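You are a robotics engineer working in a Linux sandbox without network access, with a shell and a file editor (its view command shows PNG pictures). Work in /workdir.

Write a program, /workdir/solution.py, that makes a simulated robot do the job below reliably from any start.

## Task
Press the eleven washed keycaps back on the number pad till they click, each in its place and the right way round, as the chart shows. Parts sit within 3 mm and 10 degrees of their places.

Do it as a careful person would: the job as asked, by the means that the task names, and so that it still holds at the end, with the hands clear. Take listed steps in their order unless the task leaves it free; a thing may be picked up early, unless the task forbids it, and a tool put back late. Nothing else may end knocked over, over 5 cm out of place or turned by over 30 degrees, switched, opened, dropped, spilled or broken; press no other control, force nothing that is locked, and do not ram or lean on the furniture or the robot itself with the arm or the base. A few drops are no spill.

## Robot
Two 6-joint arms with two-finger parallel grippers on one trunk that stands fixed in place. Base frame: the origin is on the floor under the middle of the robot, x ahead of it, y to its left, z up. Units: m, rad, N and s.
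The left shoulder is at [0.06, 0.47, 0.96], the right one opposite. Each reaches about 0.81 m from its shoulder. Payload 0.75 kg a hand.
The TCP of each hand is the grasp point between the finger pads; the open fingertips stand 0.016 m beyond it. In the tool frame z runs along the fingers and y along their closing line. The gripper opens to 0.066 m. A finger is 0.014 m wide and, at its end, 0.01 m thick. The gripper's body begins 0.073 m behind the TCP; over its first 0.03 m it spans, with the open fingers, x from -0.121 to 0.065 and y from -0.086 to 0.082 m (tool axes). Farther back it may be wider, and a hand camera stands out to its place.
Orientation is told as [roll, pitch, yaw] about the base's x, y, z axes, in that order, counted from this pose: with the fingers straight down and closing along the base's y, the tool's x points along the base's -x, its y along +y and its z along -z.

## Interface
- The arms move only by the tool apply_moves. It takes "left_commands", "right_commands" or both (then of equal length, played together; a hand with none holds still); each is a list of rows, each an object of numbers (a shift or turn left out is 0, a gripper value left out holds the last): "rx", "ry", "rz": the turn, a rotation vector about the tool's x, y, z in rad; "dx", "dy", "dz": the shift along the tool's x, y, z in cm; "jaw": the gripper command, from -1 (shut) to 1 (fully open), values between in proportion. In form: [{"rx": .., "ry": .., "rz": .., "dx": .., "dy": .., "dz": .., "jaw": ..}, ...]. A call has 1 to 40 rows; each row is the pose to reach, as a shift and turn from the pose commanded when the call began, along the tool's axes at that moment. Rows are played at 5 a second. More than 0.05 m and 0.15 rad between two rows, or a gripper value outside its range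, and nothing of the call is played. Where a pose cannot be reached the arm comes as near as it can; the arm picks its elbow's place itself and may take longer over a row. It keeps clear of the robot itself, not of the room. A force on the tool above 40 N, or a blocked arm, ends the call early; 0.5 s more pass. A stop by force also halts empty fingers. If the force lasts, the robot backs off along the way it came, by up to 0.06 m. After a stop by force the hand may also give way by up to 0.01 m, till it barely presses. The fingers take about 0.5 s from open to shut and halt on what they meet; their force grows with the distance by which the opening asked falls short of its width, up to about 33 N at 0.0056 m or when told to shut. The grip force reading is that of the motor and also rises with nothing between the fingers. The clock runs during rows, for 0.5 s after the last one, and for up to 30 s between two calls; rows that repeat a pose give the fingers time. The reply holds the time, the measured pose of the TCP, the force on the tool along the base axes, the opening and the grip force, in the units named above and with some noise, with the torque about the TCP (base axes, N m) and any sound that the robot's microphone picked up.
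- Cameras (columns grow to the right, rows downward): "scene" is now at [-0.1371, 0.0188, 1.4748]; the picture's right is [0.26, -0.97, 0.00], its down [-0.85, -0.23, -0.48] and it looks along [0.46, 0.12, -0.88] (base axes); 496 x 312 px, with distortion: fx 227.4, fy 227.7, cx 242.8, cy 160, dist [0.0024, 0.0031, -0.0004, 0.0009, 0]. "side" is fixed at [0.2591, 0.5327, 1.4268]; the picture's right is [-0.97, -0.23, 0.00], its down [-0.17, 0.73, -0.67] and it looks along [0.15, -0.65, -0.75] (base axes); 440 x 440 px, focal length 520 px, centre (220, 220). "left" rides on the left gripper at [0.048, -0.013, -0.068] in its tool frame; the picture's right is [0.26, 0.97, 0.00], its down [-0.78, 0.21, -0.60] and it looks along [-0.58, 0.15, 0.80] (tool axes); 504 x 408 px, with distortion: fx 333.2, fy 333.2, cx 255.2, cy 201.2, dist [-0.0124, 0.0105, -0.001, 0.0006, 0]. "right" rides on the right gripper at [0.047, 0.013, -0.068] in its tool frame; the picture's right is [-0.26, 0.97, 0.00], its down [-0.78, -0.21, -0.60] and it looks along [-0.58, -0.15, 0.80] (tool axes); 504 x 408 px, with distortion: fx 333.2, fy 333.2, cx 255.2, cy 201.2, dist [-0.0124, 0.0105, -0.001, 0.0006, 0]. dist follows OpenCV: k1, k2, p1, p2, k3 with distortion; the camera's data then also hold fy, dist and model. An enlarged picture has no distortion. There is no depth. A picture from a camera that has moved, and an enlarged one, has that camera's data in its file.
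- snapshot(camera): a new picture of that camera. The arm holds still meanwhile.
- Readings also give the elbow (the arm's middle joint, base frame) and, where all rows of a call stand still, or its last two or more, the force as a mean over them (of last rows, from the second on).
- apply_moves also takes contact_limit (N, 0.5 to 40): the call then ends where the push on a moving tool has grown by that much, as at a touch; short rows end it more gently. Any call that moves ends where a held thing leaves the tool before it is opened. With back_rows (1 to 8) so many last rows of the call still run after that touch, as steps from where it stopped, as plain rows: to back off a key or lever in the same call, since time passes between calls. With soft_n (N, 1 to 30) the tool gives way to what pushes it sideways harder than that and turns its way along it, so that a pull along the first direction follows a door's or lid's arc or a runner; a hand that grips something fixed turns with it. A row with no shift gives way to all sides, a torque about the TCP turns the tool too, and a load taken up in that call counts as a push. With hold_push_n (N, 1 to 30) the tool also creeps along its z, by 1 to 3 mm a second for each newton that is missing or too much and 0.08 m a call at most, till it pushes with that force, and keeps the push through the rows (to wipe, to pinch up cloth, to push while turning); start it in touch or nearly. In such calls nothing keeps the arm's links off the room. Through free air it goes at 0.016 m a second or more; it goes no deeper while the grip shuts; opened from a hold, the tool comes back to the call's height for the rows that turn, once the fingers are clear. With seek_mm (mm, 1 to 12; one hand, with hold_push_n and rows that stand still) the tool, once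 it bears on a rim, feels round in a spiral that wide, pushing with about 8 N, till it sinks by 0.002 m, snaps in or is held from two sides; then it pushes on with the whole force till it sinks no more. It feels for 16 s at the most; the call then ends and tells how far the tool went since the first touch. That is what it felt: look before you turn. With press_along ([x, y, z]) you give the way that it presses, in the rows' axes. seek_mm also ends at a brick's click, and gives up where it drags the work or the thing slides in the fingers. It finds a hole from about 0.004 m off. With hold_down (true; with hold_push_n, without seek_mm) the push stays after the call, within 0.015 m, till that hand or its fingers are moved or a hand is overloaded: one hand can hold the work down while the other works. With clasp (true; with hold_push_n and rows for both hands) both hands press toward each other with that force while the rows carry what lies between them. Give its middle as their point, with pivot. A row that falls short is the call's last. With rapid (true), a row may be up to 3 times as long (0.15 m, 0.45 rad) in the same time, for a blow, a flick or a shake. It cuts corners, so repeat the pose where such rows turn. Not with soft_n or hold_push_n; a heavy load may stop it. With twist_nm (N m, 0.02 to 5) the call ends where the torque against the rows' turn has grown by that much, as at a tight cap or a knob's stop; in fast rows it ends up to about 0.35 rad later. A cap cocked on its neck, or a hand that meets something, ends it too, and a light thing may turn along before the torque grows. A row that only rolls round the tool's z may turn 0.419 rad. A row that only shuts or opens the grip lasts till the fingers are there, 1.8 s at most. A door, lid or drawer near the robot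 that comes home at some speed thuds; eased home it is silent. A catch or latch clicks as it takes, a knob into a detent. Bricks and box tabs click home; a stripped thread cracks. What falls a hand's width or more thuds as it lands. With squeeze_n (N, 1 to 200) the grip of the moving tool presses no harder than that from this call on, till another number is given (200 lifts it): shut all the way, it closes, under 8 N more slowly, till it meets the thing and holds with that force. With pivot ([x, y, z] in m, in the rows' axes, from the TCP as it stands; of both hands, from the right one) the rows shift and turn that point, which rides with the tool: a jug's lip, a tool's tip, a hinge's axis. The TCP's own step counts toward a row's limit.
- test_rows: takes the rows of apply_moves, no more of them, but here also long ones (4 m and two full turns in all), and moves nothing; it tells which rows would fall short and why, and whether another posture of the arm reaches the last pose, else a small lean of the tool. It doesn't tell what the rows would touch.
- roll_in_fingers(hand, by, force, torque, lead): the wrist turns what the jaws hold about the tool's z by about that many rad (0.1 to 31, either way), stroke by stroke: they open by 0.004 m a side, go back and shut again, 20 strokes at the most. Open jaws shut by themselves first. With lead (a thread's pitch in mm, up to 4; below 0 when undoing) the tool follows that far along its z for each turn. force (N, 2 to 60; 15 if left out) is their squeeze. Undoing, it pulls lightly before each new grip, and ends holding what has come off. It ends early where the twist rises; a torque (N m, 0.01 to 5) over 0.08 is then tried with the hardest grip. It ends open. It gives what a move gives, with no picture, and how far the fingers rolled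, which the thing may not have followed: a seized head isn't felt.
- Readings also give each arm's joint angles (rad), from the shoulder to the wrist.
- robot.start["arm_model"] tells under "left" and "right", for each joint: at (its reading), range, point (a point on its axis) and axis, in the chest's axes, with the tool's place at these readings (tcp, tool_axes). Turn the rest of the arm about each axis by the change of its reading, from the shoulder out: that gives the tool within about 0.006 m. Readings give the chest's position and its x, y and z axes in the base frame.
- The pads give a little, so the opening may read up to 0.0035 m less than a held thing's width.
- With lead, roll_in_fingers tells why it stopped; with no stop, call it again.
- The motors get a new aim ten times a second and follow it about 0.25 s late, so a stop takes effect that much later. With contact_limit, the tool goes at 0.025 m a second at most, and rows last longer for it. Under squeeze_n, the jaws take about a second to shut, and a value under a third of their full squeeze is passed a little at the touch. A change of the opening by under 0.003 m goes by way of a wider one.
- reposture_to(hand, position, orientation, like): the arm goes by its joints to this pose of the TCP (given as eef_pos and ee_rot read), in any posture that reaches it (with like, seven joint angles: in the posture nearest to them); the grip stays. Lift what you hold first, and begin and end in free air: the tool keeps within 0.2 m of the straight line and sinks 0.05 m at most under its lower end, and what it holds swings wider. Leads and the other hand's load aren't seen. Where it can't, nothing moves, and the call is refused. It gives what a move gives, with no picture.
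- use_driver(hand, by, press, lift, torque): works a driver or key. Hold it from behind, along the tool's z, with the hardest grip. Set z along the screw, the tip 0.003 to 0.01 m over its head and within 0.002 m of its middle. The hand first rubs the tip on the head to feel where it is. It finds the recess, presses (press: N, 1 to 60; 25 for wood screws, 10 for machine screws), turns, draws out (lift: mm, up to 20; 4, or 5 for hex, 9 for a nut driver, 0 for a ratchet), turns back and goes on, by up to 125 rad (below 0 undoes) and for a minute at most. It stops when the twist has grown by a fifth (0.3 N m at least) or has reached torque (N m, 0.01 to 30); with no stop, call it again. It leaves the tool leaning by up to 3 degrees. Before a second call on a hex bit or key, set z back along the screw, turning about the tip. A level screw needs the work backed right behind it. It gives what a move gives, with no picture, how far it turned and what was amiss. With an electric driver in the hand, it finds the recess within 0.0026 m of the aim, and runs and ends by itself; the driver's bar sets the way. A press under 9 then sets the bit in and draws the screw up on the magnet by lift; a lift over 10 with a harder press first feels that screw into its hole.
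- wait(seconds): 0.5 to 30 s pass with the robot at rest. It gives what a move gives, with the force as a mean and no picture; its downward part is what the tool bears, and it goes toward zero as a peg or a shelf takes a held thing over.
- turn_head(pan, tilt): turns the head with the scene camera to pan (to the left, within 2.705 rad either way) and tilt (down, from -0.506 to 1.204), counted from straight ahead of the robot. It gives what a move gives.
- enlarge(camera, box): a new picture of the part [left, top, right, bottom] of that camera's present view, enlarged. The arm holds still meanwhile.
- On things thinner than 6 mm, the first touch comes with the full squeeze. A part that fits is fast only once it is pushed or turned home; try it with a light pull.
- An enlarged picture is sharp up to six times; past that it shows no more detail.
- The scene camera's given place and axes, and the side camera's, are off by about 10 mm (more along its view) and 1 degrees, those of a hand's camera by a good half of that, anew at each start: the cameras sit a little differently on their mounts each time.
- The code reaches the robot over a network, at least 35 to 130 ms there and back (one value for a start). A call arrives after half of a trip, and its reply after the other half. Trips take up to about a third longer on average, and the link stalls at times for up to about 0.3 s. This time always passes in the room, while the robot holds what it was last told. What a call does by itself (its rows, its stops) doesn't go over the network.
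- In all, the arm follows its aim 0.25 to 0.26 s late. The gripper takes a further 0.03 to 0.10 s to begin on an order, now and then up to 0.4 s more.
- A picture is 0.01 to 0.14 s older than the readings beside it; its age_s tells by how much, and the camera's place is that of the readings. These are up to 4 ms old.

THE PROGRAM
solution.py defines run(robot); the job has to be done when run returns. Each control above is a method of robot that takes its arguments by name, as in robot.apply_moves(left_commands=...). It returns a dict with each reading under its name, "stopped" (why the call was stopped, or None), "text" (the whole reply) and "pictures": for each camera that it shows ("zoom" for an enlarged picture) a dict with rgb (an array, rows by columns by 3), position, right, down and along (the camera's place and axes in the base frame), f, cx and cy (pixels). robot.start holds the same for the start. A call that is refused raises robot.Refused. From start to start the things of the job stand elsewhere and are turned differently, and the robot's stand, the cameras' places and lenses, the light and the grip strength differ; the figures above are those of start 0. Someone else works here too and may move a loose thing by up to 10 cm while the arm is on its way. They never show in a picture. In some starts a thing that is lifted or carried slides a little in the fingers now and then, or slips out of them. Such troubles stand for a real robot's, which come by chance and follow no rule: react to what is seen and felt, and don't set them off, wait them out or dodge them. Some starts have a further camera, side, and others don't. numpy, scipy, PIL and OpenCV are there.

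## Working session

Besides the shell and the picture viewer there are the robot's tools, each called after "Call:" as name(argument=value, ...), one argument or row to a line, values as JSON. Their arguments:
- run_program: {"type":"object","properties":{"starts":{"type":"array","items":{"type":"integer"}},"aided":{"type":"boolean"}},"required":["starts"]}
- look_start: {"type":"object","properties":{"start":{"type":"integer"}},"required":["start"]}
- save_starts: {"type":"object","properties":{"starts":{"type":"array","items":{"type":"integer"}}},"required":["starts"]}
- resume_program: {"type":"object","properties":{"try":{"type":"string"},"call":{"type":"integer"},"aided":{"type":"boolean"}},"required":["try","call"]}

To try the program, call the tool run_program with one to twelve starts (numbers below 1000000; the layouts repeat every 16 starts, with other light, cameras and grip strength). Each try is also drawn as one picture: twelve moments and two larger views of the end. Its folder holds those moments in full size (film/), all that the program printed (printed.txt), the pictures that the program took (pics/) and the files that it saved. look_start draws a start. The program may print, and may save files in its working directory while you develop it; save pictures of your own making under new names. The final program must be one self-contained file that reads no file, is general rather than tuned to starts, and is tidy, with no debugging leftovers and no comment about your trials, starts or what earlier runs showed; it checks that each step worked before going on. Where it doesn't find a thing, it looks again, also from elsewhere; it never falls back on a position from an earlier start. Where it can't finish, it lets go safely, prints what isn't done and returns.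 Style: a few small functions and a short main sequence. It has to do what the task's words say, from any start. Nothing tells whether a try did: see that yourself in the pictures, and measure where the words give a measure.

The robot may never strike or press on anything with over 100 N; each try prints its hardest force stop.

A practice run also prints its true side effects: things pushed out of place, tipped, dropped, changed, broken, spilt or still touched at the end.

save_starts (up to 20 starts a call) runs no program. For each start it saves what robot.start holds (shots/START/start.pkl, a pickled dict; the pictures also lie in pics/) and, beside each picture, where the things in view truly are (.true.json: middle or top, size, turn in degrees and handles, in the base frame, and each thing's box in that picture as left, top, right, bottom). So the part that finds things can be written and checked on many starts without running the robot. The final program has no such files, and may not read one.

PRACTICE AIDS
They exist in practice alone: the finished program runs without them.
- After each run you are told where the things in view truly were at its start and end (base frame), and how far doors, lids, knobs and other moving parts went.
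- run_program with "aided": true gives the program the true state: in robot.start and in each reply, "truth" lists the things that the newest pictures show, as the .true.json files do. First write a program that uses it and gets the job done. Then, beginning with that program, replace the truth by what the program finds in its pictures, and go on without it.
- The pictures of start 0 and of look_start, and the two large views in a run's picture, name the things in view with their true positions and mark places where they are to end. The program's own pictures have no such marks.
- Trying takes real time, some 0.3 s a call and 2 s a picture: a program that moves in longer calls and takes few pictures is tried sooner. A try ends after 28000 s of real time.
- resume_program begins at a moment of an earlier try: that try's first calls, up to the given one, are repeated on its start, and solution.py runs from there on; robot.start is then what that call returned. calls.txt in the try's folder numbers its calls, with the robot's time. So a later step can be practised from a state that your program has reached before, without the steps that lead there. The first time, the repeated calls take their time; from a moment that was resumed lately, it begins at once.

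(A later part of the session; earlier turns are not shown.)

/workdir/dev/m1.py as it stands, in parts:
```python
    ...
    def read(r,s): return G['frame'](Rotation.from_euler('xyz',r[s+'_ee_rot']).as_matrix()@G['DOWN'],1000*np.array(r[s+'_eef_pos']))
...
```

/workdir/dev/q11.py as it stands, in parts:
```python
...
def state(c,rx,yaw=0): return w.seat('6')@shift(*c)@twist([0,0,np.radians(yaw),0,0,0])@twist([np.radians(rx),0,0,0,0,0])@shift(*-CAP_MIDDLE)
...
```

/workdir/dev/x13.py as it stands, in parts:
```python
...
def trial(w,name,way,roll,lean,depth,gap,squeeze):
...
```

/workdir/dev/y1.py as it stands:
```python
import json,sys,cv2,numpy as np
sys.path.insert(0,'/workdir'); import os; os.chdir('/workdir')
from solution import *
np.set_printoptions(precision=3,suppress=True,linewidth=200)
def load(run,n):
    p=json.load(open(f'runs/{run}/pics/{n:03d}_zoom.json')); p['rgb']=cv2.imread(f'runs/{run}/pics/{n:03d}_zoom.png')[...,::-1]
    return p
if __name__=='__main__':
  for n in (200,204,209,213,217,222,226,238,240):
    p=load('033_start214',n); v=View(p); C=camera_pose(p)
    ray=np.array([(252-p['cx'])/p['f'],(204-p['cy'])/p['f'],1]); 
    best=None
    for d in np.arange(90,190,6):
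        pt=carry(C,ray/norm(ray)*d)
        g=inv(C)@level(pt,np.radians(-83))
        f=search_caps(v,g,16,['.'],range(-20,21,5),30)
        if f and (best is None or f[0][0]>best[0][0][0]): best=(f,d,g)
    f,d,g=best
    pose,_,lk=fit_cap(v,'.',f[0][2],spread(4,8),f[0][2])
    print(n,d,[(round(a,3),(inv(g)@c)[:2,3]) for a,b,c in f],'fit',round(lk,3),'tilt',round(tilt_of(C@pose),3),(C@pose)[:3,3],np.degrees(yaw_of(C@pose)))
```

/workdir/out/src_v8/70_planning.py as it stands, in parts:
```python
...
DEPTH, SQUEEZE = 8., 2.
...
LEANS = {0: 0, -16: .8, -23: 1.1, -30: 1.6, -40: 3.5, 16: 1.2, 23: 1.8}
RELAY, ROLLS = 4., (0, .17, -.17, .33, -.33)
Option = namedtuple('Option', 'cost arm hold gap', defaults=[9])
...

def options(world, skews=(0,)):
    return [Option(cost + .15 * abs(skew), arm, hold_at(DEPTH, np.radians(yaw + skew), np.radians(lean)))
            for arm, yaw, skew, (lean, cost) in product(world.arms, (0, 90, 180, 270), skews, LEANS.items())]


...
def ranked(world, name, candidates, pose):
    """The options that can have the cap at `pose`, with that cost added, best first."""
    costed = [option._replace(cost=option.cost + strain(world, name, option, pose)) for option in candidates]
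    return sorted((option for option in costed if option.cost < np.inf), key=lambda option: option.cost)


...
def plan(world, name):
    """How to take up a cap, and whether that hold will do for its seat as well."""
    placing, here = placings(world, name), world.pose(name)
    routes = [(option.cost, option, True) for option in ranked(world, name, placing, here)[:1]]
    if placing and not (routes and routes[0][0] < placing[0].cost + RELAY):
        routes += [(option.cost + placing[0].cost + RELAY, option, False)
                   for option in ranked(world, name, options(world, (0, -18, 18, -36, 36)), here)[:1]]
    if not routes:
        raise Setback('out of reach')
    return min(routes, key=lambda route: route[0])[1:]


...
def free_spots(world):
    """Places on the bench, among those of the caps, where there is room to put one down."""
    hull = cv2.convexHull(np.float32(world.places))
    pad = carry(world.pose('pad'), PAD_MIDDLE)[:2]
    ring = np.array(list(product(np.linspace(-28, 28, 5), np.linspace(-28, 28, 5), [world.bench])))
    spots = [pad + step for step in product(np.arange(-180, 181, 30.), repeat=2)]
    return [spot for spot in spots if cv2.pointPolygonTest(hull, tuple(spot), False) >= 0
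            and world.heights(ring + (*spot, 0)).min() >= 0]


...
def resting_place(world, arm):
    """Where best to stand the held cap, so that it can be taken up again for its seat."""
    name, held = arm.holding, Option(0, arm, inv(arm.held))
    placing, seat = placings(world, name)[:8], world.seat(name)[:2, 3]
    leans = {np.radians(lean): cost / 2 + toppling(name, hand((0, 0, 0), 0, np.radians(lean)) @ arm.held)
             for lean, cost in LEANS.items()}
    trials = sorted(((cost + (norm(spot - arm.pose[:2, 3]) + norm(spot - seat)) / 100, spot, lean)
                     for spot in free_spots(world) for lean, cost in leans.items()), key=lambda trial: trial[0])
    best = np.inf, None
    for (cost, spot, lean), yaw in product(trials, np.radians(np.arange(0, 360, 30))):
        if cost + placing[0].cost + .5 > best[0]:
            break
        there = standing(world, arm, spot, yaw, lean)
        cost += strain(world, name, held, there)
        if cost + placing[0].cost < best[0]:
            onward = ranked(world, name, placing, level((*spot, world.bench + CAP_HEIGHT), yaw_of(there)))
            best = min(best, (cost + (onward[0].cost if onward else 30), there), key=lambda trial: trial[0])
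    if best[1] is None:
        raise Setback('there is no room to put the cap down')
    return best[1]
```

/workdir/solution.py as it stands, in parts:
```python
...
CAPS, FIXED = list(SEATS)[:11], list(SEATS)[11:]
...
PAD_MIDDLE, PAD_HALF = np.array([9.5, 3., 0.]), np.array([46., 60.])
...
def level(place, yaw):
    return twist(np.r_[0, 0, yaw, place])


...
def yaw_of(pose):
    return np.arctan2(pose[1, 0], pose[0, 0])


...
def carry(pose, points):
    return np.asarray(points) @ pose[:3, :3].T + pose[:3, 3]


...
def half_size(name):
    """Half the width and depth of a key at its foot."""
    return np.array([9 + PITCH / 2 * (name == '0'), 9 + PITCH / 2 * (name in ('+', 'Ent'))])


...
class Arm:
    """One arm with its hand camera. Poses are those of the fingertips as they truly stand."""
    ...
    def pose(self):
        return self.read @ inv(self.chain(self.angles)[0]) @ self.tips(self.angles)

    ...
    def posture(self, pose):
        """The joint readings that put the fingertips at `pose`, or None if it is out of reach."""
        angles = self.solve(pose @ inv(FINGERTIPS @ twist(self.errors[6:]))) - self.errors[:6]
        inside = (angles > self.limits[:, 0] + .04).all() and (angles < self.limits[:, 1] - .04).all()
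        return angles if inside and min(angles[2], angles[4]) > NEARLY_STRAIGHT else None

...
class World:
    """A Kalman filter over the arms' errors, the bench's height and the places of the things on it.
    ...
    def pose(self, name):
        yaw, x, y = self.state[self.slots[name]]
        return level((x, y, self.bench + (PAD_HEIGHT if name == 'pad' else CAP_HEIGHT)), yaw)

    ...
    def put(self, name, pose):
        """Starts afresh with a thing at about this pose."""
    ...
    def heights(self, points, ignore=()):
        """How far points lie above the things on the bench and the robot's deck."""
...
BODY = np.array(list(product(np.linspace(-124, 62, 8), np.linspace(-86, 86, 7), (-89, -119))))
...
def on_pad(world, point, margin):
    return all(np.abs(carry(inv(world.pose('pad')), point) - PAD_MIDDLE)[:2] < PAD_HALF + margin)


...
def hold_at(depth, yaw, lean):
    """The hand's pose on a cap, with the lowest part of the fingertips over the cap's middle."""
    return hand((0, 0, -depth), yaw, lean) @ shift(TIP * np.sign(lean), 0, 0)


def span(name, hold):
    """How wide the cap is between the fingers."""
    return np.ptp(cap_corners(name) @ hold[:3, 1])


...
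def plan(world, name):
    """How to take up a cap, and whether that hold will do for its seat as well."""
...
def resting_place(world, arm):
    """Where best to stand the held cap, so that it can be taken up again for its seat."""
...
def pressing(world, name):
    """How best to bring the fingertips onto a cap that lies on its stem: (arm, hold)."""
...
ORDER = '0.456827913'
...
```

Call:
run_program(
  starts=[236,237,238,239,240,241,242,243,244,245,246,247],
  aided=false,
)

```text
start 236: the program ran to its end; ended at 759 s after 489 calls; force stops 0; side effects: none; picture: runs/035_start236/film.png
truly, at the start (base frame, m): number pad middle [0.499, -0.011, 0.754], turned -100.0 degrees; nine keycap middle [0.595, 0.127, 0.746], turned -4.0 degrees; eight keycap middle [0.514, 0.148, 0.746], turned 63.0 degrees; seven keycap middle [0.405, -0.076, 0.746], turned 101.0 degrees; six keycap middle [0.454, -0.189, 0.746], turned -60.0 degrees; five keycap middle [0.402, -0.021, 0.746], turned 29.0 degrees; four keycap middle [0.373, -0.124, 0.746], turned -27.0 degrees; three keycap middle [0.426, 0.208, 0.746], turned -78.0 degrees; two keycap middle [0.505, -0.182, 0.746], turned 56.0 degrees; one keycap middle [0.483, 0.079, 0.746], turned -155.0 degrees; point keycap middle [0.473, 0.22, 0.746], turned 108.0 degrees; zero keycap middle [0.531, -0.126, 0.746], turned 164.0 degrees; new memory stick middle [0.38, 0.33, 0.763], turned -90.0 degrees; small gold heatsink middle [0.518, 0.24, 0.747], turned -82.0 degrees; new memory stick middle [0.42, 0.33, 0.763], turned -90.0 degrees; new clock cell middle [0.483, 0.314, 0.758], turned -90.0 degrees
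truly, at the end (base frame, m): number pad middle [0.498, -0.012, 0.754], turned -99.0 degrees; nine keycap middle [0.511, -0.024, 0.763], turned -99.0 degrees; eight keycap middle [0.514, -0.005, 0.763], turned -98.0 degrees; seven keycap middle [0.517, 0.014, 0.763], turned -99.0 degrees; six keycap middle [0.492, -0.021, 0.763], turned -99.0 degrees; five keycap middle [0.496, -0.002, 0.763], turned -100.0 degrees; four keycap middle [0.499, 0.017, 0.763], turned -100.0 degrees; three keycap middle [0.474, -0.018, 0.763], turned -99.0 degrees; two keycap middle [0.477, 0.001, 0.763], turned -102.0 degrees; one keycap middle [0.48, 0.02, 0.763], turned -99.0 degrees; point keycap middle [0.455, -0.014, 0.763], turned -100.0 degrees; zero keycap middle [0.46, 0.014, 0.763], turned -99.0 degrees; new memory stick middle [0.38, 0.33, 0.763], turned -90.0 degrees; new memory stick middle [0.42, 0.33, 0.763], turned -90.0 degrees; red graphics card middle [0.54, 0.373, 0.786], turned -90.0 degrees; new clock cell middle [0.483, 0.314, 0.758], turned -90.0 degrees
advance('2',): the cap does not click
Not pressed on: none

start 237: the program ran to its end; ended at 746 s after 491 calls; force stops 0; side effects: none; picture: runs/035_start237/film.png
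truly, at the start (base frame, m): number pad middle [0.418, 0.08, 0.754], turned -90.0 degrees; nine keycap middle [0.484, 0.241, 0.746], turned -112.0 degrees; eight keycap middle [0.315, 0.281, 0.746], turned 17.0 degrees; seven keycap middle [0.379, -0.064, 0.746], turned -169.0 degrees; six keycap middle [0.417, -0.119, 0.746], turned 148.0 degrees; five keycap middle [0.414, 0.256, 0.746], turned 25.0 degrees; four keycap middle [0.305, 0.096, 0.746], turned -164.0 degrees; three keycap middle [0.456, 0.186, 0.746], turned 1.0 degrees; two keycap middle [0.336, -0.054, 0.746], turned 104.0 degrees; one keycap middle [0.318, 0.022, 0.746], turned 51.0 degrees; point keycap middle [0.555, 0.267, 0.746], turned 26.0 degrees; zero keycap middle [0.539, 0.107, 0.746], turned 55.0 degrees; small gold heatsink middle [0.468, 0.34, 0.747], turned -82.0 degrees; new memory stick middle [0.37, 0.43, 0.763], turned -90.0 degrees; new clock cell middle [0.433, 0.414, 0.758], turned -90.0 degrees; new memory stick middle [0.33, 0.43, 0.763], turned -90.0 degrees
truly, at the end (base frame, m): number pad middle [0.417, 0.08, 0.754], turned -90.0 degrees; nine keycap middle [0.432, 0.071, 0.763], turned -90.0 degrees; eight keycap middle [0.432, 0.09, 0.763], turned -90.0 degrees; seven keycap middle [0.432, 0.109, 0.763], turned -90.0 degrees; six keycap middle [0.413, 0.071, 0.763], turned -90.0 degrees; five keycap middle [0.413, 0.09, 0.763], turned -90.0 degrees; four keycap middle [0.413, 0.109, 0.763], turned -91.0 degrees; three keycap middle [0.394, 0.071, 0.763], turned -90.0 degrees; two keycap middle [0.394, 0.09, 0.763], turned -91.0 degrees; one keycap middle [0.394, 0.109, 0.763], turned -90.0 degrees; point keycap middle [0.375, 0.071, 0.763], turned -83.0 degrees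; zero keycap middle [0.375, 0.099, 0.763], turned -90.0 degrees; new memory stick middle [0.33, 0.43, 0.763], turned -90.0 degrees; new memory stick middle [0.37, 0.43, 0.763], turned -90.0 degrees; new clock cell middle [0.433, 0.414, 0.758], turned -90.0 degrees; red graphics card middle [0.49, 0.473, 0.786], turned -90.0 degrees
advance('4',): stopped in row 18 (left hand): the held thing left the tool; the commanded pose is now the measured one
Not pressed on: none

start 238: the program ran to its end; ended at 754 s after 520 calls; force stops 0; side effects: none; picture: runs/035_start238/film.png
truly, at the start (base frame, m): number pad middle [0.42, 0.104, 0.754], turned -87.0 degrees; nine keycap middle [0.528, 0.227, 0.746], turned -129.0 degrees; eight keycap middle [0.487, 0.185, 0.746], turned -119.0 degrees; seven keycap middle [0.471, 0.022, 0.746], turned -74.0 degrees; six keycap middle [0.302, 0.026, 0.746], turned -145.0 degrees; five keycap middle [0.372, 0.215, 0.746], turned -134.0 degrees; four keycap middle [0.379, -0.028, 0.746], turned -134.0 degrees; three keycap middle [0.409, 0.308, 0.746], turned -79.0 degrees; two keycap middle [0.475, -0.023, 0.746], turned 115.0 degrees; one keycap middle [0.319, 0.139, 0.746], turned -87.0 degrees; point keycap middle [0.475, 0.257, 0.746], turned -81.0 degrees; zero keycap middle [0.522, -0.021, 0.746], turned -65.0 degrees; small gold heatsink middle [0.468, 0.34, 0.747], turned -82.0 degrees; new memory stick middle [0.33, 0.43, 0.763], turned -90.0 degrees; new memory stick middle [0.37, 0.43, 0.763], turned -90.0 degrees; new clock cell middle [0.433, 0.414, 0.758], turned -90.0 degrees
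truly, at the end (base frame, m): number pad middle [0.418, 0.104, 0.754], turned -87.0 degrees; nine keycap middle [0.434, 0.096, 0.763], turned -86.0 degrees; eight keycap middle [0.433, 0.115, 0.763], turned -89.0 degrees; seven keycap middle [0.432, 0.134, 0.763], turned -86.0 degrees; six keycap middle [0.415, 0.094, 0.763], turned -87.0 degrees; five keycap middle [0.414, 0.113, 0.763], turned -87.0 degrees; four keycap middle [0.413, 0.133, 0.763], turned -87.0 degrees; three keycap middle [0.396, 0.093, 0.763], turned -93.0 degrees; two keycap middle [0.395, 0.112, 0.763], turned -87.0 degrees; one keycap middle [0.394, 0.131, 0.763], turned -88.0 degrees; point keycap middle [0.377, 0.092, 0.763], turned -86.0 degrees; zero keycap middle [0.375, 0.121, 0.763], turned -87.0 degrees; new memory stick middle [0.33, 0.43, 0.763], turned -90.0 degrees; new memory stick middle [0.37, 0.43, 0.763], turned -90.0 degrees; new clock cell middle [0.433, 0.414, 0.758], turned -90.0 degrees; red graphics card middle [0.49, 0.473, 0.786], turned -90.0 degrees
advance('3',): the cap does not click
advance('2',): the cap does not click
advance('6',): the cap does not click
advance('3',): the cap does not click
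advance('2',): the cap does not click
advance('6',): the cap does not click
Not pressed on: none

start 239: the program ran to its end; ended at 704 s after 455 calls; force stops 0; side effects: none; picture: runs/035_start239/film.png
truly, at the start (base frame, m): number pad middle [0.366, 0.076, 0.754], turned -91.0 degrees; nine keycap middle [0.392, 0.156, 0.746], turned -51.0 degrees; eight keycap middle [0.457, 0.167, 0.746], turned -166.0 degrees; seven keycap middle [0.504, 0.021, 0.746], turned 111.0 degrees; six keycap middle [0.406, -0.099, 0.746], turned 10.0 degrees; five keycap middle [0.277, 0.101, 0.746], turned 16.0 degrees; four keycap middle [0.364, -0.067, 0.746], turned 148.0 degrees; three keycap middle [0.251, 0.198, 0.746], turned 76.0 degrees; two keycap middle [0.291, -0.008, 0.746], turned -81.0 degrees; one keycap middle [0.333, 0.185, 0.746], turned 104.0 degrees; point keycap middle [0.319, 0.235, 0.746], turned -162.0 degrees; zero keycap middle [0.364, -0.017, 0.746], turned -172.0 degrees; small gold heatsink middle [0.418, 0.34, 0.747], turned -82.0 degrees; new memory stick middle [0.32, 0.43, 0.763], turned -90.0 degrees; new clock cell middle [0.383, 0.414, 0.758], turned -90.0 degrees; new memory stick middle [0.28, 0.43, 0.763], turned -90.0 degrees
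truly, at the end (base frame, m): number pad middle [0.365, 0.076, 0.754], turned -91.0 degrees; nine keycap middle [0.38, 0.066, 0.763], turned -91.0 degrees; eight keycap middle [0.38, 0.085, 0.763], turned -89.0 degrees; seven keycap middle [0.381, 0.104, 0.763], turned -90.0 degrees; six keycap middle [0.361, 0.067, 0.763], turned -90.0 degrees; five keycap middle [0.361, 0.086, 0.763], turned -91.0 degrees; four keycap middle [0.362, 0.105, 0.763], turned -89.0 degrees; three keycap middle [0.342, 0.067, 0.763], turned -91.0 degrees; two keycap middle [0.342, 0.086, 0.763], turned -91.0 degrees; one keycap middle [0.343, 0.105, 0.763], turned -90.0 degrees; point keycap middle [0.323, 0.067, 0.763], turned -91.0 degrees; zero keycap middle [0.323, 0.096, 0.763], turned -91.0 degrees; new memory stick middle [0.28, 0.43, 0.763], turned -90.0 degrees; new memory stick middle [0.32, 0.43, 0.763], turned -90.0 degrees; new clock cell middle [0.383, 0.414, 0.758], turned -90.0 degrees; red graphics card middle [0.44, 0.473, 0.786], turned -90.0 degrees
Not pressed on: none

start 240: the program ran to its end; ended at 730 s after 469 calls; force stops 0; side effects: none; picture: runs/035_start240/film.png
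truly, at the start (base frame, m): number pad middle [0.416, -0.018, 0.754], turned -87.0 degrees; nine keycap middle [0.398, 0.062, 0.746], turned -115.0 degrees; eight keycap middle [0.35, 0.112, 0.746], turned 112.0 degrees; seven keycap middle [0.414, -0.121, 0.746], turned -104.0 degrees; six keycap middle [0.415, -0.185, 0.746], turned 147.0 degrees; five keycap middle [0.307, -0.015, 0.746], turned -46.0 degrees; four keycap middle [0.343, -0.127, 0.746], turned -34.0 degrees; three keycap middle [0.301, 0.198, 0.746], turned 132.0 degrees; two keycap middle [0.487, -0.146, 0.746], turned -79.0 degrees; one keycap middle [0.435, 0.106, 0.746], turned -97.0 degrees; point keycap middle [0.483, 0.122, 0.746], turned 156.0 degrees; zero keycap middle [0.521, -0.032, 0.746], turned -176.0 degrees; new memory stick middle [0.33, 0.33, 0.763], turned -90.0 degrees; new memory stick middle [0.37, 0.33, 0.763], turned -90.0 degrees; small gold heatsink middle [0.468, 0.24, 0.747], turned -82.0 degrees; new clock cell middle [0.433, 0.314, 0.758], turned -90.0 degrees
truly, at the end (base frame, m): number pad middle [0.413, -0.02, 0.754], turned -85.0 degrees; nine keycap middle [0.429, -0.029, 0.763], turned -86.0 degrees; eight keycap middle [0.427, -0.01, 0.763], turned -87.0 degrees; seven keycap middle [0.426, 0.009, 0.763], turned -85.0 degrees; six keycap middle [0.41, -0.03, 0.763], turned -86.0 degrees; five keycap middle [0.408, -0.011, 0.763], turned -86.0 degrees; four keycap middle [0.407, 0.008, 0.763], turned -85.0 degrees; three keycap middle [0.391, -0.032, 0.763], turned -83.0 degrees; two keycap middle [0.389, -0.013, 0.763], turned -83.0 degrees; one keycap middle [0.388, 0.006, 0.763], turned -86.0 degrees; point keycap middle [0.372, -0.033, 0.763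], turned -88.0 degrees; zero keycap middle [0.369, -0.005, 0.763], turned -85.0 degrees; new memory stick middle [0.33, 0.33, 0.763], turned -90.0 degrees; new memory stick middle [0.37, 0.33, 0.763], turned -90.0 degrees; red graphics card middle [0.49, 0.373, 0.786], turned -90.0 degrees; new clock cell middle [0.433, 0.314, 0.758], turned -90.0 degrees
advance('5',): stopped in row 7 (right hand): the held thing left the tool; the commanded pose is now the measured one
advance('3',): the cap does not click
Not pressed on: none

start 241: the program ran to its end; ended at 795 s after 515 calls; force stops 0; side effects: none; picture: runs/035_start241/film.png
truly, at the start (base frame, m): number pad middle [0.511, -0.091, 0.754], turned -100.0 degrees; nine keycap middle [0.474, -0.008, 0.746], turned -157.0 degrees; eight keycap middle [0.597, 0.037, 0.746], turned -78.0 degrees; seven keycap middle [0.522, -0.19, 0.746], turned -113.0 degrees; six keycap middle [0.562, -0.315, 0.746], turned 10.0 degrees; five keycap middle [0.458, -0.188, 0.746], turned 43.0 degrees; four keycap middle [0.425, -0.254, 0.746], turned -57.0 degrees; three keycap middle [0.504, 0.087, 0.746], turned -74.0 degrees; two keycap middle [0.476, -0.314, 0.746], turned -10.0 degrees; one keycap middle [0.486, 0.042, 0.746], turned 147.0 degrees; point keycap middle [0.543, 0.021, 0.746], turned -146.0 degrees; zero keycap middle [0.579, -0.199, 0.746], turned -123.0 degrees; new memory stick middle [0.43, 0.23, 0.763], turned -90.0 degrees; new memory stick middle [0.47, 0.23, 0.763], turned -90.0 degrees; new clock cell middle [0.533, 0.214, 0.758], turned -90.0 degrees; small gold heatsink middle [0.568, 0.14, 0.747], turned -82.0 degrees
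truly, at the end (base frame, m): number pad middle [0.508, -0.093, 0.754], turned -98.0 degrees; nine keycap middle [0.522, -0.105, 0.763], turned -97.0 degrees; eight keycap middle [0.524, -0.086, 0.763], turned -99.0 degrees; seven keycap middle [0.527, -0.067, 0.763], turned -98.0 degrees; six keycap middle [0.503, -0.102, 0.763], turned -98.0 degrees; five keycap middle [0.506, -0.083, 0.763], turned -96.0 degrees; four keycap middle [0.508, -0.064, 0.763], turned -98.0 degrees; three keycap middle [0.484, -0.099, 0.763], turned -99.0 degrees; two keycap middle [0.487, -0.08, 0.763], turned -99.0 degrees; one keycap middle [0.489, -0.062, 0.763], turned -97.0 degrees; point keycap middle [0.465, -0.097, 0.763], turned -98.0 degrees; zero keycap middle [0.469, -0.068, 0.763], turned -98.0 degrees; new memory stick middle [0.43, 0.23, 0.763], turned -90.0 degrees; new memory stick middle [0.47, 0.23, 0.763], turned -90.0 degrees; red graphics card middle [0.59, 0.273, 0.786], turned -90.0 degrees; new clock cell middle [0.533, 0.214, 0.758], turned -90.0 degrees
advance('5',): the cap does not click
advance('8',): out of reach
advance('2',): stopped in row 7 (right hand): the held thing left the tool; the commanded pose is now the measured one
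Not pressed on: none

start 242: the program ran to its end; ended at 829 s after 527 calls; force stops 0; side effects: none; picture: runs/035_start242/film.png
truly, at the start (base frame, m): number pad middle [0.381, -0.097, 0.754], turned -81.0 degrees; nine keycap middle [0.428, 0.03, 0.746], turned 64.0 degrees; eight keycap middle [0.306, 0.074, 0.746], turned -175.0 degrees; seven keycap middle [0.372, -0.202, 0.746], turned 171.0 degrees; six keycap middle [0.512, -0.286, 0.746], turned -160.0 degrees; five keycap middle [0.262, -0.054, 0.746], turned 64.0 degrees; four keycap middle [0.311, -0.249, 0.746], turned -166.0 degrees; three keycap middle [0.261, 0.059, 0.746], turned -129.0 degrees; two keycap middle [0.401, -0.284, 0.746], turned -83.0 degrees; one keycap middle [0.322, 0.013, 0.746], turned -134.0 degrees; point keycap middle [0.425, 0.088, 0.746], turned -27.0 degrees; zero keycap middle [0.464, -0.269, 0.746], turned -51.0 degrees; small gold heatsink middle [0.418, 0.14, 0.747], turned -82.0 degrees; new clock cell middle [0.383, 0.214, 0.758], turned -90.0 degrees; blue network card middle [0.472, 0.206, 0.786], turned -90.0 degrees; new memory stick middle [0.32, 0.23, 0.763], turned -90.0 degrees
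truly, at the end (base frame, m): number pad middle [0.381, -0.097, 0.754], turned -81.0 degrees; nine keycap middle [0.397, -0.105, 0.763], turned -81.0 degrees; eight keycap middle [0.394, -0.086, 0.763], turned -81.0 degrees; seven keycap middle [0.391, -0.067, 0.763], turned -81.0 degrees; six keycap middle [0.378, -0.108, 0.763], turned -81.0 degrees; five keycap middle [0.375, -0.089, 0.763], turned -84.0 degrees; four keycap middle [0.373, -0.07, 0.763], turned -80.0 degrees; three keycap middle [0.36, -0.11, 0.763], turned -81.0 degrees; two keycap middle [0.357, -0.092, 0.763], turned -79.0 degrees; one keycap middle [0.354, -0.073, 0.763], turned -81.0 degrees; point keycap middle [0.341, -0.113, 0.763], turned -81.0 degrees; zero keycap middle [0.336, -0.085, 0.763], turned -81.0 degrees; red graphics card middle [0.44, 0.273, 0.786], turned -90.0 degrees; new memory stick middle [0.28, 0.23, 0.763], turned -90.0 degrees; new memory stick middle [0.32, 0.23, 0.763], turned -90.0 degrees; new clock cell middle [0.383, 0.214, 0.758], turned -90.0 degrees
advance('4',): stopped in row 10 (right hand): the held thing left the tool; the commanded pose is now the measured one
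advance('7',): stopped in row 8 (right hand): the held thing left the tool; the commanded pose is now the measured one
Not pressed on: none

start 243: the program ran to its end; ended at 650 s after 423 calls; force stops 0; side effects: none; picture: runs/035_start243/film.png
truly, at the start (base frame, m): number pad middle [0.349, 0.018, 0.754], turned -100.0 degrees; nine keycap middle [0.465, 0.041, 0.746], turned -143.0 degrees; eight keycap middle [0.274, 0.189, 0.746], turned -155.0 degrees; seven keycap middle [0.352, -0.067, 0.746], turned -92.0 degrees; six keycap middle [0.445, -0.011, 0.746], turned 88.0 degrees; five keycap middle [0.293, 0.145, 0.746], turned 90.0 degrees; four keycap middle [0.281, -0.143, 0.746], turned 53.0 degrees; three keycap middle [0.364, 0.183, 0.746], turned 105.0 degrees; two keycap middle [0.246, -0.019, 0.746], turned 6.0 degrees; one keycap middle [0.351, 0.132, 0.746], turned 83.0 degrees; point keycap middle [0.441, 0.123, 0.746], turned -76.0 degrees; zero keycap middle [0.454, -0.118, 0.746], turned 175.0 degrees; small gold heatsink middle [0.418, 0.29, 0.747], turned -82.0 degrees; new memory stick middle [0.32, 0.38, 0.763], turned -90.0 degrees; new memory stick middle [0.28, 0.38, 0.763], turned -90.0 degrees; new clock cell middle [0.383, 0.364, 0.758], turned -90.0 degrees
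truly, at the end (base frame, m): number pad middle [0.348, 0.017, 0.754], turned -99.0 degrees; nine keycap middle [0.361, 0.005, 0.763], turned -99.0 degrees; eight keycap middle [0.364, 0.024, 0.763], turned -98.0 degrees; seven keycap middle [0.367, 0.043, 0.763], turned -98.0 degrees; six keycap middle [0.342, 0.008, 0.763], turned -98.0 degrees; five keycap middle [0.345, 0.027, 0.763], turned -100.0 degrees; four keycap middle [0.348, 0.046, 0.763], turned -98.0 degrees; three keycap middle [0.324, 0.011, 0.763], turned -99.0 degrees; two keycap middle [0.326, 0.03, 0.763], turned -99.0 degrees; one keycap middle [0.329, 0.049, 0.763], turned -100.0 degrees; point keycap middle [0.305, 0.014, 0.763], turned -99.0 degrees; zero keycap middle [0.309, 0.042, 0.763], turned -100.0 degrees; new memory stick middle [0.28, 0.38, 0.763], turned -90.0 degrees; new memory stick middle [0.32, 0.38, 0.763], turned -90.0 degrees; red graphics card middle [0.44, 0.423, 0.786], turned -90.0 degrees; new clock cell middle [0.383, 0.364, 0.758], turned -90.0 degrees
Not pressed on: none

start 244: the program ran to its end; ended at 897 s after 552 calls; force stops 0; side effects: none; picture: runs/035_start244/film.png
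truly, at the start (base frame, m): number pad middle [0.383, 0.025, 0.754], turned -91.0 degrees; nine keycap middle [0.472, 0.089, 0.746], turned -156.0 degrees; eight keycap middle [0.432, 0.148, 0.746], turned -102.0 degrees; seven keycap middle [0.271, 0.031, 0.746], turned 143.0 degrees; six keycap middle [0.324, -0.097, 0.746], turned -176.0 degrees; five keycap middle [0.272, 0.137, 0.746], turned 142.0 degrees; four keycap middle [0.28, -0.011, 0.746], turned 94.0 degrees; three keycap middle [0.259, 0.227, 0.746], turned -116.0 degrees; two keycap middle [0.402, -0.101, 0.746], turned 146.0 degrees; one keycap middle [0.315, 0.133, 0.746], turned -77.0 degrees; point keycap middle [0.389, 0.201, 0.746], turned -137.0 degrees; zero keycap middle [0.451, -0.092, 0.746], turned 109.0 degrees; small gold heatsink middle [0.418, 0.29, 0.747], turned -82.0 degrees; blue network card middle [0.472, 0.356, 0.786], turned -90.0 degrees; new clock cell middle [0.383, 0.364, 0.758], turned -90.0 degrees; new memory stick middle [0.32, 0.38, 0.763], turned -90.0 degrees
truly, at the end (base frame, m): number pad middle [0.382, 0.023, 0.754], turned -91.0 degrees; nine keycap middle [0.397, 0.014, 0.763], turned -91.0 degrees; eight keycap middle [0.397, 0.033, 0.763], turned -90.0 degrees; seven keycap middle [0.397, 0.052, 0.763], turned -91.0 degrees; six keycap middle [0.378, 0.014, 0.763], turned -91.0 degrees; five keycap middle [0.378, 0.033, 0.763], turned -91.0 degrees; four keycap middle [0.378, 0.052, 0.763], turned -90.0 degrees; three keycap middle [0.359, 0.014, 0.763], turned -89.0 degrees; two keycap middle [0.359, 0.033, 0.763], turned -83.0 degrees; one keycap middle [0.359, 0.052, 0.763], turned -88.0 degrees; point keycap middle [0.34, 0.014, 0.763],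 turned -91.0 degrees; zero keycap middle [0.34, 0.043, 0.763], turned -91.0 degrees; new memory stick middle [0.28, 0.38, 0.763], turned -90.0 degrees; new memory stick middle [0.32, 0.38, 0.763], turned -90.0 degrees; red graphics card middle [0.44, 0.423, 0.786], turned -90.0 degrees; new clock cell middle [0.383, 0.364, 0.758], turned -90.0 degrees
advance('.',): stopped in row 4 (left hand): the held thing left the tool; the commanded pose is now the measured one
advance('.',): stopped in row 4 (left hand): the held thing left the tool; the commanded pose is now the measured one
advance('6',): stopped in row 4 (right hand): the held thing left the tool; the commanded pose is now the measured one
advance('2',): stopped in row 7 (right hand): the held thing left the tool; the commanded pose is now the measured one
Not pressed on: none

start 245: the program ran to its end; ended at 810 s after 519 calls; force stops 0; side effects: none; picture: runs/035_start245/film.png
truly, at the start (base frame, m): number pad middle [0.446, -0.036, 0.754], turned -66.0 degrees; nine keycap middle [0.473, 0.076, 0.746], turned 170.0 degrees; eight keycap middle [0.467, 0.196, 0.746], turned -163.0 degrees; seven keycap middle [0.502, -0.179, 0.746], turned 74.0 degrees; six keycap middle [0.399, -0.129, 0.746], turned 4.0 degrees; five keycap middle [0.365, 0.092, 0.746], turned -168.0 degrees; four keycap middle [0.412, -0.19, 0.746], turned -174.0 degrees; three keycap middle [0.357, 0.174, 0.746], turned 22.0 degrees; two keycap middle [0.368, -0.196, 0.746], turned 118.0 degrees; one keycap middle [0.489, 0.134, 0.746], turned 51.0 degrees; point keycap middle [0.531, 0.167, 0.746], turned 128.0 degrees; zero keycap middle [0.545, -0.15, 0.746], turned 91.0 degrees; new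 memory stick middle [0.38, 0.33, 0.763], turned -90.0 degrees; new memory stick middle [0.42, 0.33, 0.763], turned -90.0 degrees; small gold heatsink middle [0.518, 0.24, 0.747], turned -82.0 degrees; key layout chart middle [0.679, 0.075, 0.873], turned -92.0 degrees
truly, at the end (base frame, m): number pad middle [0.444, -0.037, 0.754], turned -66.0 degrees; nine keycap middle [0.462, -0.04, 0.763], turned -65.0 degrees; eight keycap middle [0.454, -0.022, 0.763], turned -63.0 degrees; seven keycap middle [0.446, -0.005, 0.763], turned -65.0 degrees; six keycap middle [0.444, -0.047, 0.763], turned -67.0 degrees; five keycap middle [0.436, -0.03, 0.763], turned -66.0 degrees; four keycap middle [0.429, -0.012, 0.763], turned -67.0 degrees; three keycap middle [0.427, -0.055, 0.763], turned -67.0 degrees; two keycap middle [0.419, -0.038, 0.763], turned -66.0 degrees; one keycap middle [0.411, -0.02, 0.763], turned -66.0 degrees; point keycap middle [0.409, -0.063, 0.763], turned -68.0 degrees; zero keycap middle [0.398, -0.036, 0.763], turned -63.0 degrees; new memory stick middle [0.38, 0.33, 0.763], turned -90.0 degrees; new memory stick middle [0.42, 0.33, 0.763], turned -90.0 degrees; red graphics card middle [0.54, 0.373, 0.786], turned -90.0 degrees; blue network card middle [0.571, 0.306, 0.786], turned -90.0 degrees
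advance('6',): it is not where it was
Not pressed on: none

start 246: the program ran to its end; ended at 1216 s after 729 calls; force stops 0; side effects: none; picture: runs/035_start246/film.png
truly, at the start (base frame, m): number pad middle [0.479, 0.083, 0.754], turned -94.0 degrees; nine keycap middle [0.463, 0.194, 0.746], turned 138.0 degrees; eight keycap middle [0.47, 0.285, 0.746], turned -85.0 degrees; seven keycap middle [0.427, 0.0, 0.746], turned -96.0 degrees; six keycap middle [0.36, -0.051, 0.746], turned -90.0 degrees; five keycap middle [0.416, 0.215, 0.746], turned -177.0 degrees; four keycap middle [0.385, 0.122, 0.746], turned -10.0 degrees; three keycap middle [0.466, 0.358, 0.746], turned -100.0 degrees; two keycap middle [0.405, -0.111, 0.746], turned 120.0 degrees; one keycap middle [0.517, 0.207, 0.746], turned -90.0 degrees; point keycap middle [0.428, 0.288, 0.746], turned -83.0 degrees; zero keycap middle [0.55, -0.017, 0.746], turned 90.0 degrees; new memory stick middle [0.38, 0.43, 0.763], turned -90.0 degrees; new memory stick middle [0.42, 0.43, 0.763], turned -90.0 degrees; small gold heatsink middle [0.518, 0.34, 0.747], turned -82.0 degrees; new clock cell middle [0.483, 0.414, 0.758], turned -90.0 degrees
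truly, at the end (base frame, m): number pad middle [0.476, 0.085, 0.754], turned -94.0 degrees; nine keycap middle [0.49, 0.075, 0.763], turned -92.0 degrees; eight keycap middle [0.491, 0.094, 0.763], turned -94.0 degrees; seven keycap middle [0.492, 0.113, 0.763], turned -93.0 degrees; six keycap middle [0.471, 0.076, 0.763], turned -87.0 degrees; five keycap middle [0.472, 0.095, 0.763], turned -94.0 degrees; four keycap middle [0.473, 0.114, 0.763], turned -95.0 degrees; three keycap middle [0.452, 0.077, 0.763], turned -93.0 degrees; two keycap middle [0.453, 0.096, 0.763], turned -94.0 degrees; one keycap middle [0.454, 0.115, 0.763], turned -93.0 degrees; point keycap middle [0.433, 0.078, 0.763], turned -94.0 degrees; zero keycap middle [0.435, 0.107, 0.763], turned -94.0 degrees; new memory stick middle [0.38, 0.43, 0.763], turned -90.0 degrees; new memory stick middle [0.42, 0.43, 0.763], turned -90.0 degrees; new clock cell middle [0.483, 0.414, 0.758], turned -90.0 degrees; red graphics card middle [0.54, 0.473, 0.786], turned -90.0 degrees
advance('0',): stopped in row 4 (left hand): the held thing left the tool; the commanded pose is now the measured one
advance('8',): stopped in row 4 (left hand): the held thing left the tool; the commanded pose is now the measured one
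advance('8',): it is not where it was
advance('8',): stopped in row 7 (left hand): the held thing left the tool; the commanded pose is now the measured one
advance('8',): the cap does not click
advance('5',): the cap does not click
Not pressed on: none

start 247: the program ran to its end; ended at 771 s after 488 calls; force stops 0; side effects: none; picture: runs/035_start247/film.png
truly, at the start (base frame, m): number pad middle [0.374, -0.084, 0.754], turned -94.0 degrees; nine keycap middle [0.4, 0.077, 0.746], turned -97.0 degrees; eight keycap middle [0.325, 0.068, 0.746], turned -68.0 degrees; seven keycap middle [0.481, -0.091, 0.746], turned -126.0 degrees; six keycap middle [0.315, -0.248, 0.746], turned 119.0 degrees; five keycap middle [0.259, -0.013, 0.746], turned -2.0 degrees; four keycap middle [0.261, -0.062, 0.746], turned -121.0 degrees; three keycap middle [0.301, 0.158, 0.746], turned 177.0 degrees; two keycap middle [0.26, -0.17, 0.746], turned -74.0 degrees; one keycap middle [0.468, -0.02, 0.746], turned -58.0 degrees; point keycap middle [0.45, 0.088, 0.746], turned 165.0 degrees; zero keycap middle [0.47, -0.162, 0.746], turned -106.0 degrees; small gold heatsink middle [0.418, 0.19, 0.747], turned -82.0 degrees; key layout chart middle [0.632, -0.078, 0.873], turned -91.0 degrees; new memory stick middle [0.28, 0.28, 0.763], turned -90.0 degrees; new memory stick middle [0.32, 0.28, 0.763], turned -90.0 degrees
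truly, at the end (base frame, m): number pad middle [0.373, -0.084, 0.754], turned -94.0 degrees; nine keycap middle [0.388, -0.095, 0.763], turned -94.0 degrees; eight keycap middle [0.389, -0.076, 0.763], turned -93.0 degrees; seven keycap middle [0.39, -0.057, 0.763], turned -92.0 degrees; six keycap middle [0.369, -0.094, 0.763], turned -94.0 degrees; five keycap middle [0.37, -0.075, 0.763], turned -93.0 degrees; four keycap middle [0.371, -0.056, 0.763], turned -94.0 degrees; three keycap middle [0.35, -0.093, 0.763], turned -94.0 degrees; two keycap middle [0.351, -0.073, 0.763], turned -93.0 degrees; one keycap middle [0.352, -0.054, 0.763], turned -94.0 degrees; point keycap middle [0.331, -0.091, 0.763], turned -91.0 degrees; zero keycap middle [0.333, -0.063, 0.763], turned -94.0 degrees; new memory stick middle [0.28, 0.28, 0.763], turned -90.0 degrees; new memory stick middle [0.32, 0.28, 0.763], turned -90.0 degrees; red graphics card middle [0.44, 0.323, 0.786], turned -90.0 degrees; new clock cell middle [0.383, 0.264, 0.758], turned -90.0 degrees
advance('.',): out of reach
Not pressed on: none
```

```bash
cd /workdir; cp solution.py out/final_v5.py; cp -r src out/src_v9; cat > dev/y12.py <<'E'
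from y1 import *
import pickle
from multiprocessing import Pool
class R:
    start=pickle.load(open('/workdir/shots/0/start.pkl','rb')); Refused=KeyError
def one(seed):
    g=np.random.default_rng(seed); w=World([Arm(R,s) for s in ('left','right')]); w.state[24]=740
    pad=level((g.uniform(340,570),g.uniform(-180,130),0),g.uniform(-np.pi,np.pi) if seed%2 else np.radians(g.uniform(-115,-55)))
    w.put('pad',pad); P=[]
    for name in CAPS:
        while True:
            p=np.r_[pad[:2,3]+(g.uniform(-140,160),g.uniform(-240,280)),0]
            if 240<p[0]<670 and not on_pad(w,p,22) and all(norm(p-q)>40 for q in P): break
        P.append(p); w.put(name,level(p,g.uniform(-np.pi,np.pi)))
    out=[]
    for name in ORDER:
        try:
            option,direct=plan(w,name); c=option.cost; step='rest'
            if not direct:
                a=option.arm; a.holding,a.held,a.width=name,inv(option.hold),span(name,option.hold); here=w.pose(name); w.known.discard(name)
                try: w.put(name,resting_place(w,a))
                finally: a.holding=None
                option,direct=plan(w,name)
            w.known.discard(name); w.seated.add(name); step='press'; pressing(w,name)
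            out.append((seed,name,'ok' if direct else 'relay twice',max(c,option.cost),P[CAPS.index(name)][:2],pad[:2,3],np.degrees(yaw_of(pad))))
        except Setback as e: out.append((seed,name,str(e),99,P[CAPS.index(name)][:2],pad[:2,3],np.degrees(yaw_of(pad))))
    return out
if __name__=='__main__':
    A=sum(Pool(2).map(one,range(160)),[])
    import collections; print(collections.Counter(r[2] for r in A),np.percentile([r[3] for r in A],[50,90,99]))
    for r in sorted(A,key=lambda r:-r[3]-50*(r[2]!='ok'))[:16]: print(*r[:3],round(r[3],1),r[4].round(),'pad',r[5].round(),round(r[6]))
E
cd dev; export OMP_NUM_THREADS=1 OPENBLAS_NUM_THREADS=1; time python3 y12.py
```

```text
Counter({'ok': 1717, 'out of reach': 38, 'relay twice': 4, 'there is no room to put the cap down': 1}) [ 1.589  4.966 99.   ]
7 5 out of reach 99 [640. -30.] pad [484.  98.] 99
9 7 out of reach 99 [633.  41.] pad [540. -91.] 37
13 4 out of reach 99 [644.  58.] pad [539.  85.] 112
14 5 out of reach 99 [659. -21.] pad [531. -68.] -73
14 2 out of reach 99 [669.  83.] pad [531. -68.] -73
14 7 out of reach 99 [649.  25.] pad [531. -68.] -73
15 5 out of reach 99 [626.  36.] pad [499.  73.] -56
28 9 out of reach 99 [631.  26.] pad [536.  94.] -69
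31 6 out of reach 99 [664. -45.] pad [ 548. -159.] 62
42 9 out of reach 99 [656.  51.] pad [518. -44.] -63
45 4 out of reach 99 [621. -12.] pad [472. -16.] 95
51 8 out of reach 99 [658.  56.] pad [557. -85.] -88
55 3 out of reach 99 [643.  13.] pad [531.  90.] -101
56 0 there is no room to put the cap down 99 [530.  91.] pad [ 507. -175.] -56
80 3 out of reach 99 [646.  46.] pad [ 509. -174.] -113
82 4 out of reach 99 [669.  13.] pad [569.  85.] -102
real	4m6.355s
user	8m7.343s
sys	0m0.122s
```

```bash
cd /workdir/dev; export OMP_NUM_THREADS=1 OPENBLAS_NUM_THREADS=1; cat > y13.py <<'E'
from y12 import *
import solution,time
old=solution.free_spots
def spy(w):
    s=old(w); print('spots',len(s),np.round(s).tolist()); return s
solution.free_spots=spy
print(one(56)[0])
# reach on the centre line, by lean and the cap's yaw
w=World([Arm(R,s) for s in ('left','right')]); w.state[24]=740
for lean in (-30,-40,-46):
    out=[]
    for yaw in range(0,90,10):
        x=560
        while any(a.posture(level((x,0,751.5),np.radians(yaw))@hold_at(8,np.radians(q+k),np.radians(lean))) is not None for a in w.arms for q in (0,90,180,270) for k in (0,-18,18,-36,36)): x+=2
        out.append(x)
    print(lean,out, carry(level((0,0,11.5),0)@hold_at(8,0,np.radians(lean)),BODY)[:,2].min())
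E
python3 y13.py
```

```text
spots 4 [[545.0, -61.0], [575.0, -61.0], [605.0, -31.0], [605.0, -1.0]]
spots 8 [[545.0, -61.0], [545.0, -31.0], [545.0, -1.0], [575.0, -61.0], [575.0, -31.0], [575.0, -1.0], [605.0, -31.0], [605.0, -1.0]]
spots 16 [[485.0, -91.0], [485.0, -61.0], [485.0, -31.0], [485.0, -1.0], [515.0, -61.0], [515.0, -31.0], [515.0, -1.0], [545.0, -271.0], [545.0, -61.0], [545.0, -31.0], [545.0, -1.0], [575.0, -61.0], [575.0, -31.0], [575.0, -1.0], [605.0, -31.0], [605.0, -1.0]]
spots 18 [[455.0, -91.0], [455.0, -61.0], [485.0, -91.0], [485.0, -61.0], [485.0, -31.0], [485.0, -1.0], [515.0, -61.0], [515.0, -31.0], [515.0, -1.0], [545.0, -271.0], [545.0, -61.0], [545.0, -31.0], [545.0, -1.0], [575.0, -61.0], [575.0, -31.0], [575.0, -1.0], [605.0, -31.0], [605.0, -1.0]]
(56, '0', 'there is no room to put the cap down', 99, array([530.251,  90.679]), array([ 507.009, -174.76 ]), np.float64(-56.151935933843454))
-30 [562, 564, 564, 564, 564, 564, 564, 564, 564] 52.576260936815046
-40 [596, 598, 598, 598, 598, 598, 598, 598, 598] 35.68184929514285
-46 [612, 612, 612, 612, 612, 612, 612, 612, 612] 25.041566151886293
```

```bash
cd /workdir; python3 - <<'E'
def sub(f,a,b):
    s=open(f).read(); assert s.count(a)==1,(f,a); open(f,'w').write(s.replace(a,b))
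f='src/70_planning.py'
sub(f,'''    """Places on the bench, among those of the caps, where there is room to put one down."""
    hull = cv2.convexHull(np.float32(world.places))
    pad = carry(world.pose('pad'), PAD_MIDDLE)[:2]
    ring = np.array(list(product(np.linspace(-28, 28, 5), np.linspace(-28, 28, 5), [world.bench])))
    spots = [pad + step for step in product(np.arange(-180, 181, 30.), repeat=2)]
    return [spot for spot in spots if cv2.pointPolygonTest(hull, tuple(spot), False) >= 0
            and world.heights(ring + (*spot, 0)).min() >= 0]
''','''    """Places on the bench, among those of the caps, where there is room to put one down: (cost, place)."""
    def free(spot, room):
        around = np.array(list(product(np.linspace(-room, room, 5), repeat=2))) + spot
        return world.heights(np.c_[around, np.full(len(around), world.bench)]).min() >= 0

    hull = cv2.convexHull(np.float32(world.places))
    pad = carry(world.pose('pad'), PAD_MIDDLE)[:2]
    spots = [pad + step for step in product(np.arange(-270, 271, 30.), repeat=2)] + world.places
    return [(0 if free(spot, 28) else 10, spot) for spot in spots
            if cv2.pointPolygonTest(hull, tuple(spot), True) > -1 and free(spot, half_size('0')[0])]
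''')
sub(f,'''    trials = sorted(((cost + (norm(spot - arm.pose[:2, 3]) + norm(spot - seat)) / 100, spot, lean)
                     for spot in free_spots(world) for lean, cost in leans.items()), key=lambda trial: trial[0])
''','''    trials = [(cramped + cost + (norm(spot - arm.pose[:2, 3]) + norm(spot - seat)) / 100, spot, lean)
              for cramped, spot in free_spots(world) for lean, cost in leans.items()]
    trials.sort(key=lambda trial: trial[0])
''')
sub(f,'''def options(world, skews=(0,)):
    return [Option(cost + .15 * abs(skew), arm, hold_at(DEPTH, np.radians(yaw + skew), np.radians(lean)))
            for arm, yaw, skew, (lean, cost) in product(world.arms, (0, 90, 180, 270), skews, LEANS.items())]
''','''def options(world, skews=(0,), leans=LEANS):
    return [Option(cost + .15 * abs(skew), arm, hold_at(DEPTH, np.radians(yaw + skew), np.radians(lean)))
            for arm, yaw, skew, (lean, cost) in product(world.arms, (0, 90, 180, 270), skews, leans.items())]
''')
sub(f,'''        routes += [(option.cost + placing[0].cost + RELAY, option, False)
                   for option in ranked(world, name, options(world, (0, -18, 18, -36, 36)), here)[:1]]
''','''        holds = options(world, (0, -18, 18, -36, 36), LEANS | FARTHEST)
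        routes += [(option.cost + placing[0].cost + RELAY, option, False)
                   for option in ranked(world, name, holds, here)[:1]]
''')
sub(f,'''RELAY, ROLLS =''','''FARTHEST = {-46: 12}
RELAY, ROLLS =''')
E
cat src/[1-9]*.py > solution.py; python3 dev/lint.py; cat dev/build.sh; cat dev/watch.py | head -60
```

```text
unused globals ['run']
long lines []
#!/bin/sh
# build.sh extra files...
cd /workdir; cat src/[1-9]*.py dev/hooks.py "$@" > solution.py
def now(): return next((r['t'] for n,k,r in R.log[::-1] if 't' in r),0)
def jot(*a):
    if type(R.robot).__name__!='Fake':
        with open('loud.txt','a') as f: print('%4.0f'%now(),'#%d'%len(R.log),*a,file=f)
def say(*a):
    jot(*a)
    if LOUD[0] or a[0] in ('  ^',): print('%4.0f'%now(),'#%d'%len(R.log),*a)
def tr(name):
    t=R.truth.get(NAMES[name])
    if not t or NAMES['pad'] not in R.truth: return ''
    return 'T%s t%d'%(carry(inv(R.true('pad')@shift(*SEATS[name])),np.array(t['centre'])*1e3).round().astype(int),t['tilt'])
def fmt(T): return 'xyz %s rot %s'%(T[:3,3].round(1),np.degrees(untwist(T)[:3]).round(0))
def hfmt(h):
    lean=np.arcsin(h[2,0]); low=carry(h,finger_points(17,[0]))[:,2].min()
    return 'yaw %.0f lean %.0f roll %.0f xy %s low %.1f'%(np.degrees(wrapped(yaw_of(h)+np.pi)),np.degrees(lean),np.degrees(np.arcsin(h[2,1])),h[:2,3].round(1),low)
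def watch(name,show):
    f=globals()[name]
    def g(*a,**k):
        r=f(*a,**k); show(r,*a,**k); return r
    g.__name__=name; globals()[name]=g
COUNT=[0]; LOUD=[False]
_lt=Arm.lower_to
def lt(s,*a,**k): COUNT[0]+=1; return _lt(s,*a,**k)
Arm.lower_to=lt
_wi=World.__init__
def wi(s,*a):
    global W; W=s; _wi(s,*a)
World.__init__=wi
def n(): c=COUNT[0]; COUNT[0]=0; return 'n%d'%c
def holder(): return next(a for a in W.arms if a.holding)
def loud(*a):
    say(*a)
watch('plan',lambda r,w,name: loud('==',name,r[0].arm.side,'cost %.1f'%r[0].cost,hfmt(r[0].hold)[:18],'at',w.pose(name)[:2,3].round(),'' if r[1] else 'RELAY'))
watch('pick',lambda r,w,name: loud('  held',hfmt(inv(holder().held)),'w %.1f'%holder().width,n()))
_lg=let_go
def let_go(arm):
    name=arm.holding; loud('  let go',hfmt(inv(arm.held)),'from',fmt(inv(W.seat(name))@arm.pose@arm.held),'elbow %.2f'%arm.angles[2],n()); _lg(arm)
watch('see_on_stem',lambda r,w,arm,name: loud('  lies',r is not None and fmt(inv(w.seat(name))@r),tr(name)))
watch('press',lambda r,w,name: say('click',name))
watch('find_pad',lambda r,w: loud('pad',w.pose('pad')[:3,3]))
watch('calibrate',lambda r,w,a: loud(a.side,'fingers',a.in_camera[:3,3],'errors',np.degrees(a.errors[:6]),'bench %.1f'%w.bench))
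watch('find_caps',lambda r,w: say('surveyed, missing',sorted(set(CAPS)-w.known)))
def lie(w,name):
    if name in w.askew: return 'askew %s t%.0f'%(carry(inv(w.seat(name))@w.askew[name],CAP_MIDDLE).round().astype(int),np.degrees(tilt_of(w.askew[name])))
    return 'seated' if name in w.seated else 'upright'
watch('look_for',lambda r,w,name: loud('  found',name,lie(w,name),tr(name)))
def pfmt(w,name,o):
    p=w.askew[name]@o.hold
    return '%s gap %d cost %.1f firm %.1f axis %s %s z %.1f'%(o.arm.side[0],o.gap,o.cost,firmness(name,o.hold),o.hold[:3,1].round(1),hfmt(inv(w.pose('pad'))@p).split(' xy')[0],p[2,3]-w.pose('pad')[2,3])
watch('pinches',lambda r,w,name: r and loud('  pinch',pfmt(w,name,r[0])))
watch('retrieve',lambda r,w,name: loud('  lifted w %.1f'%holder().width,tr(name)))
watch('resting_place',lambda r,w,arm: tilt_of(r)>.3 and say('  put down at tilt %.0f'%np.degrees(tilt_of(r))))
_at=attempt
def attempt(world,step,*a):
    r=_at(world,step,*a)
    if r: jot('  ^',str(r)[:60],tr(a[0]) if a and a[0] in CAPS else '')
    if 'resumed' not in vars(R): SNAP[len(R.log)]=snapshot_state()
    return r
SNAP={}
def snapshot_state():
```

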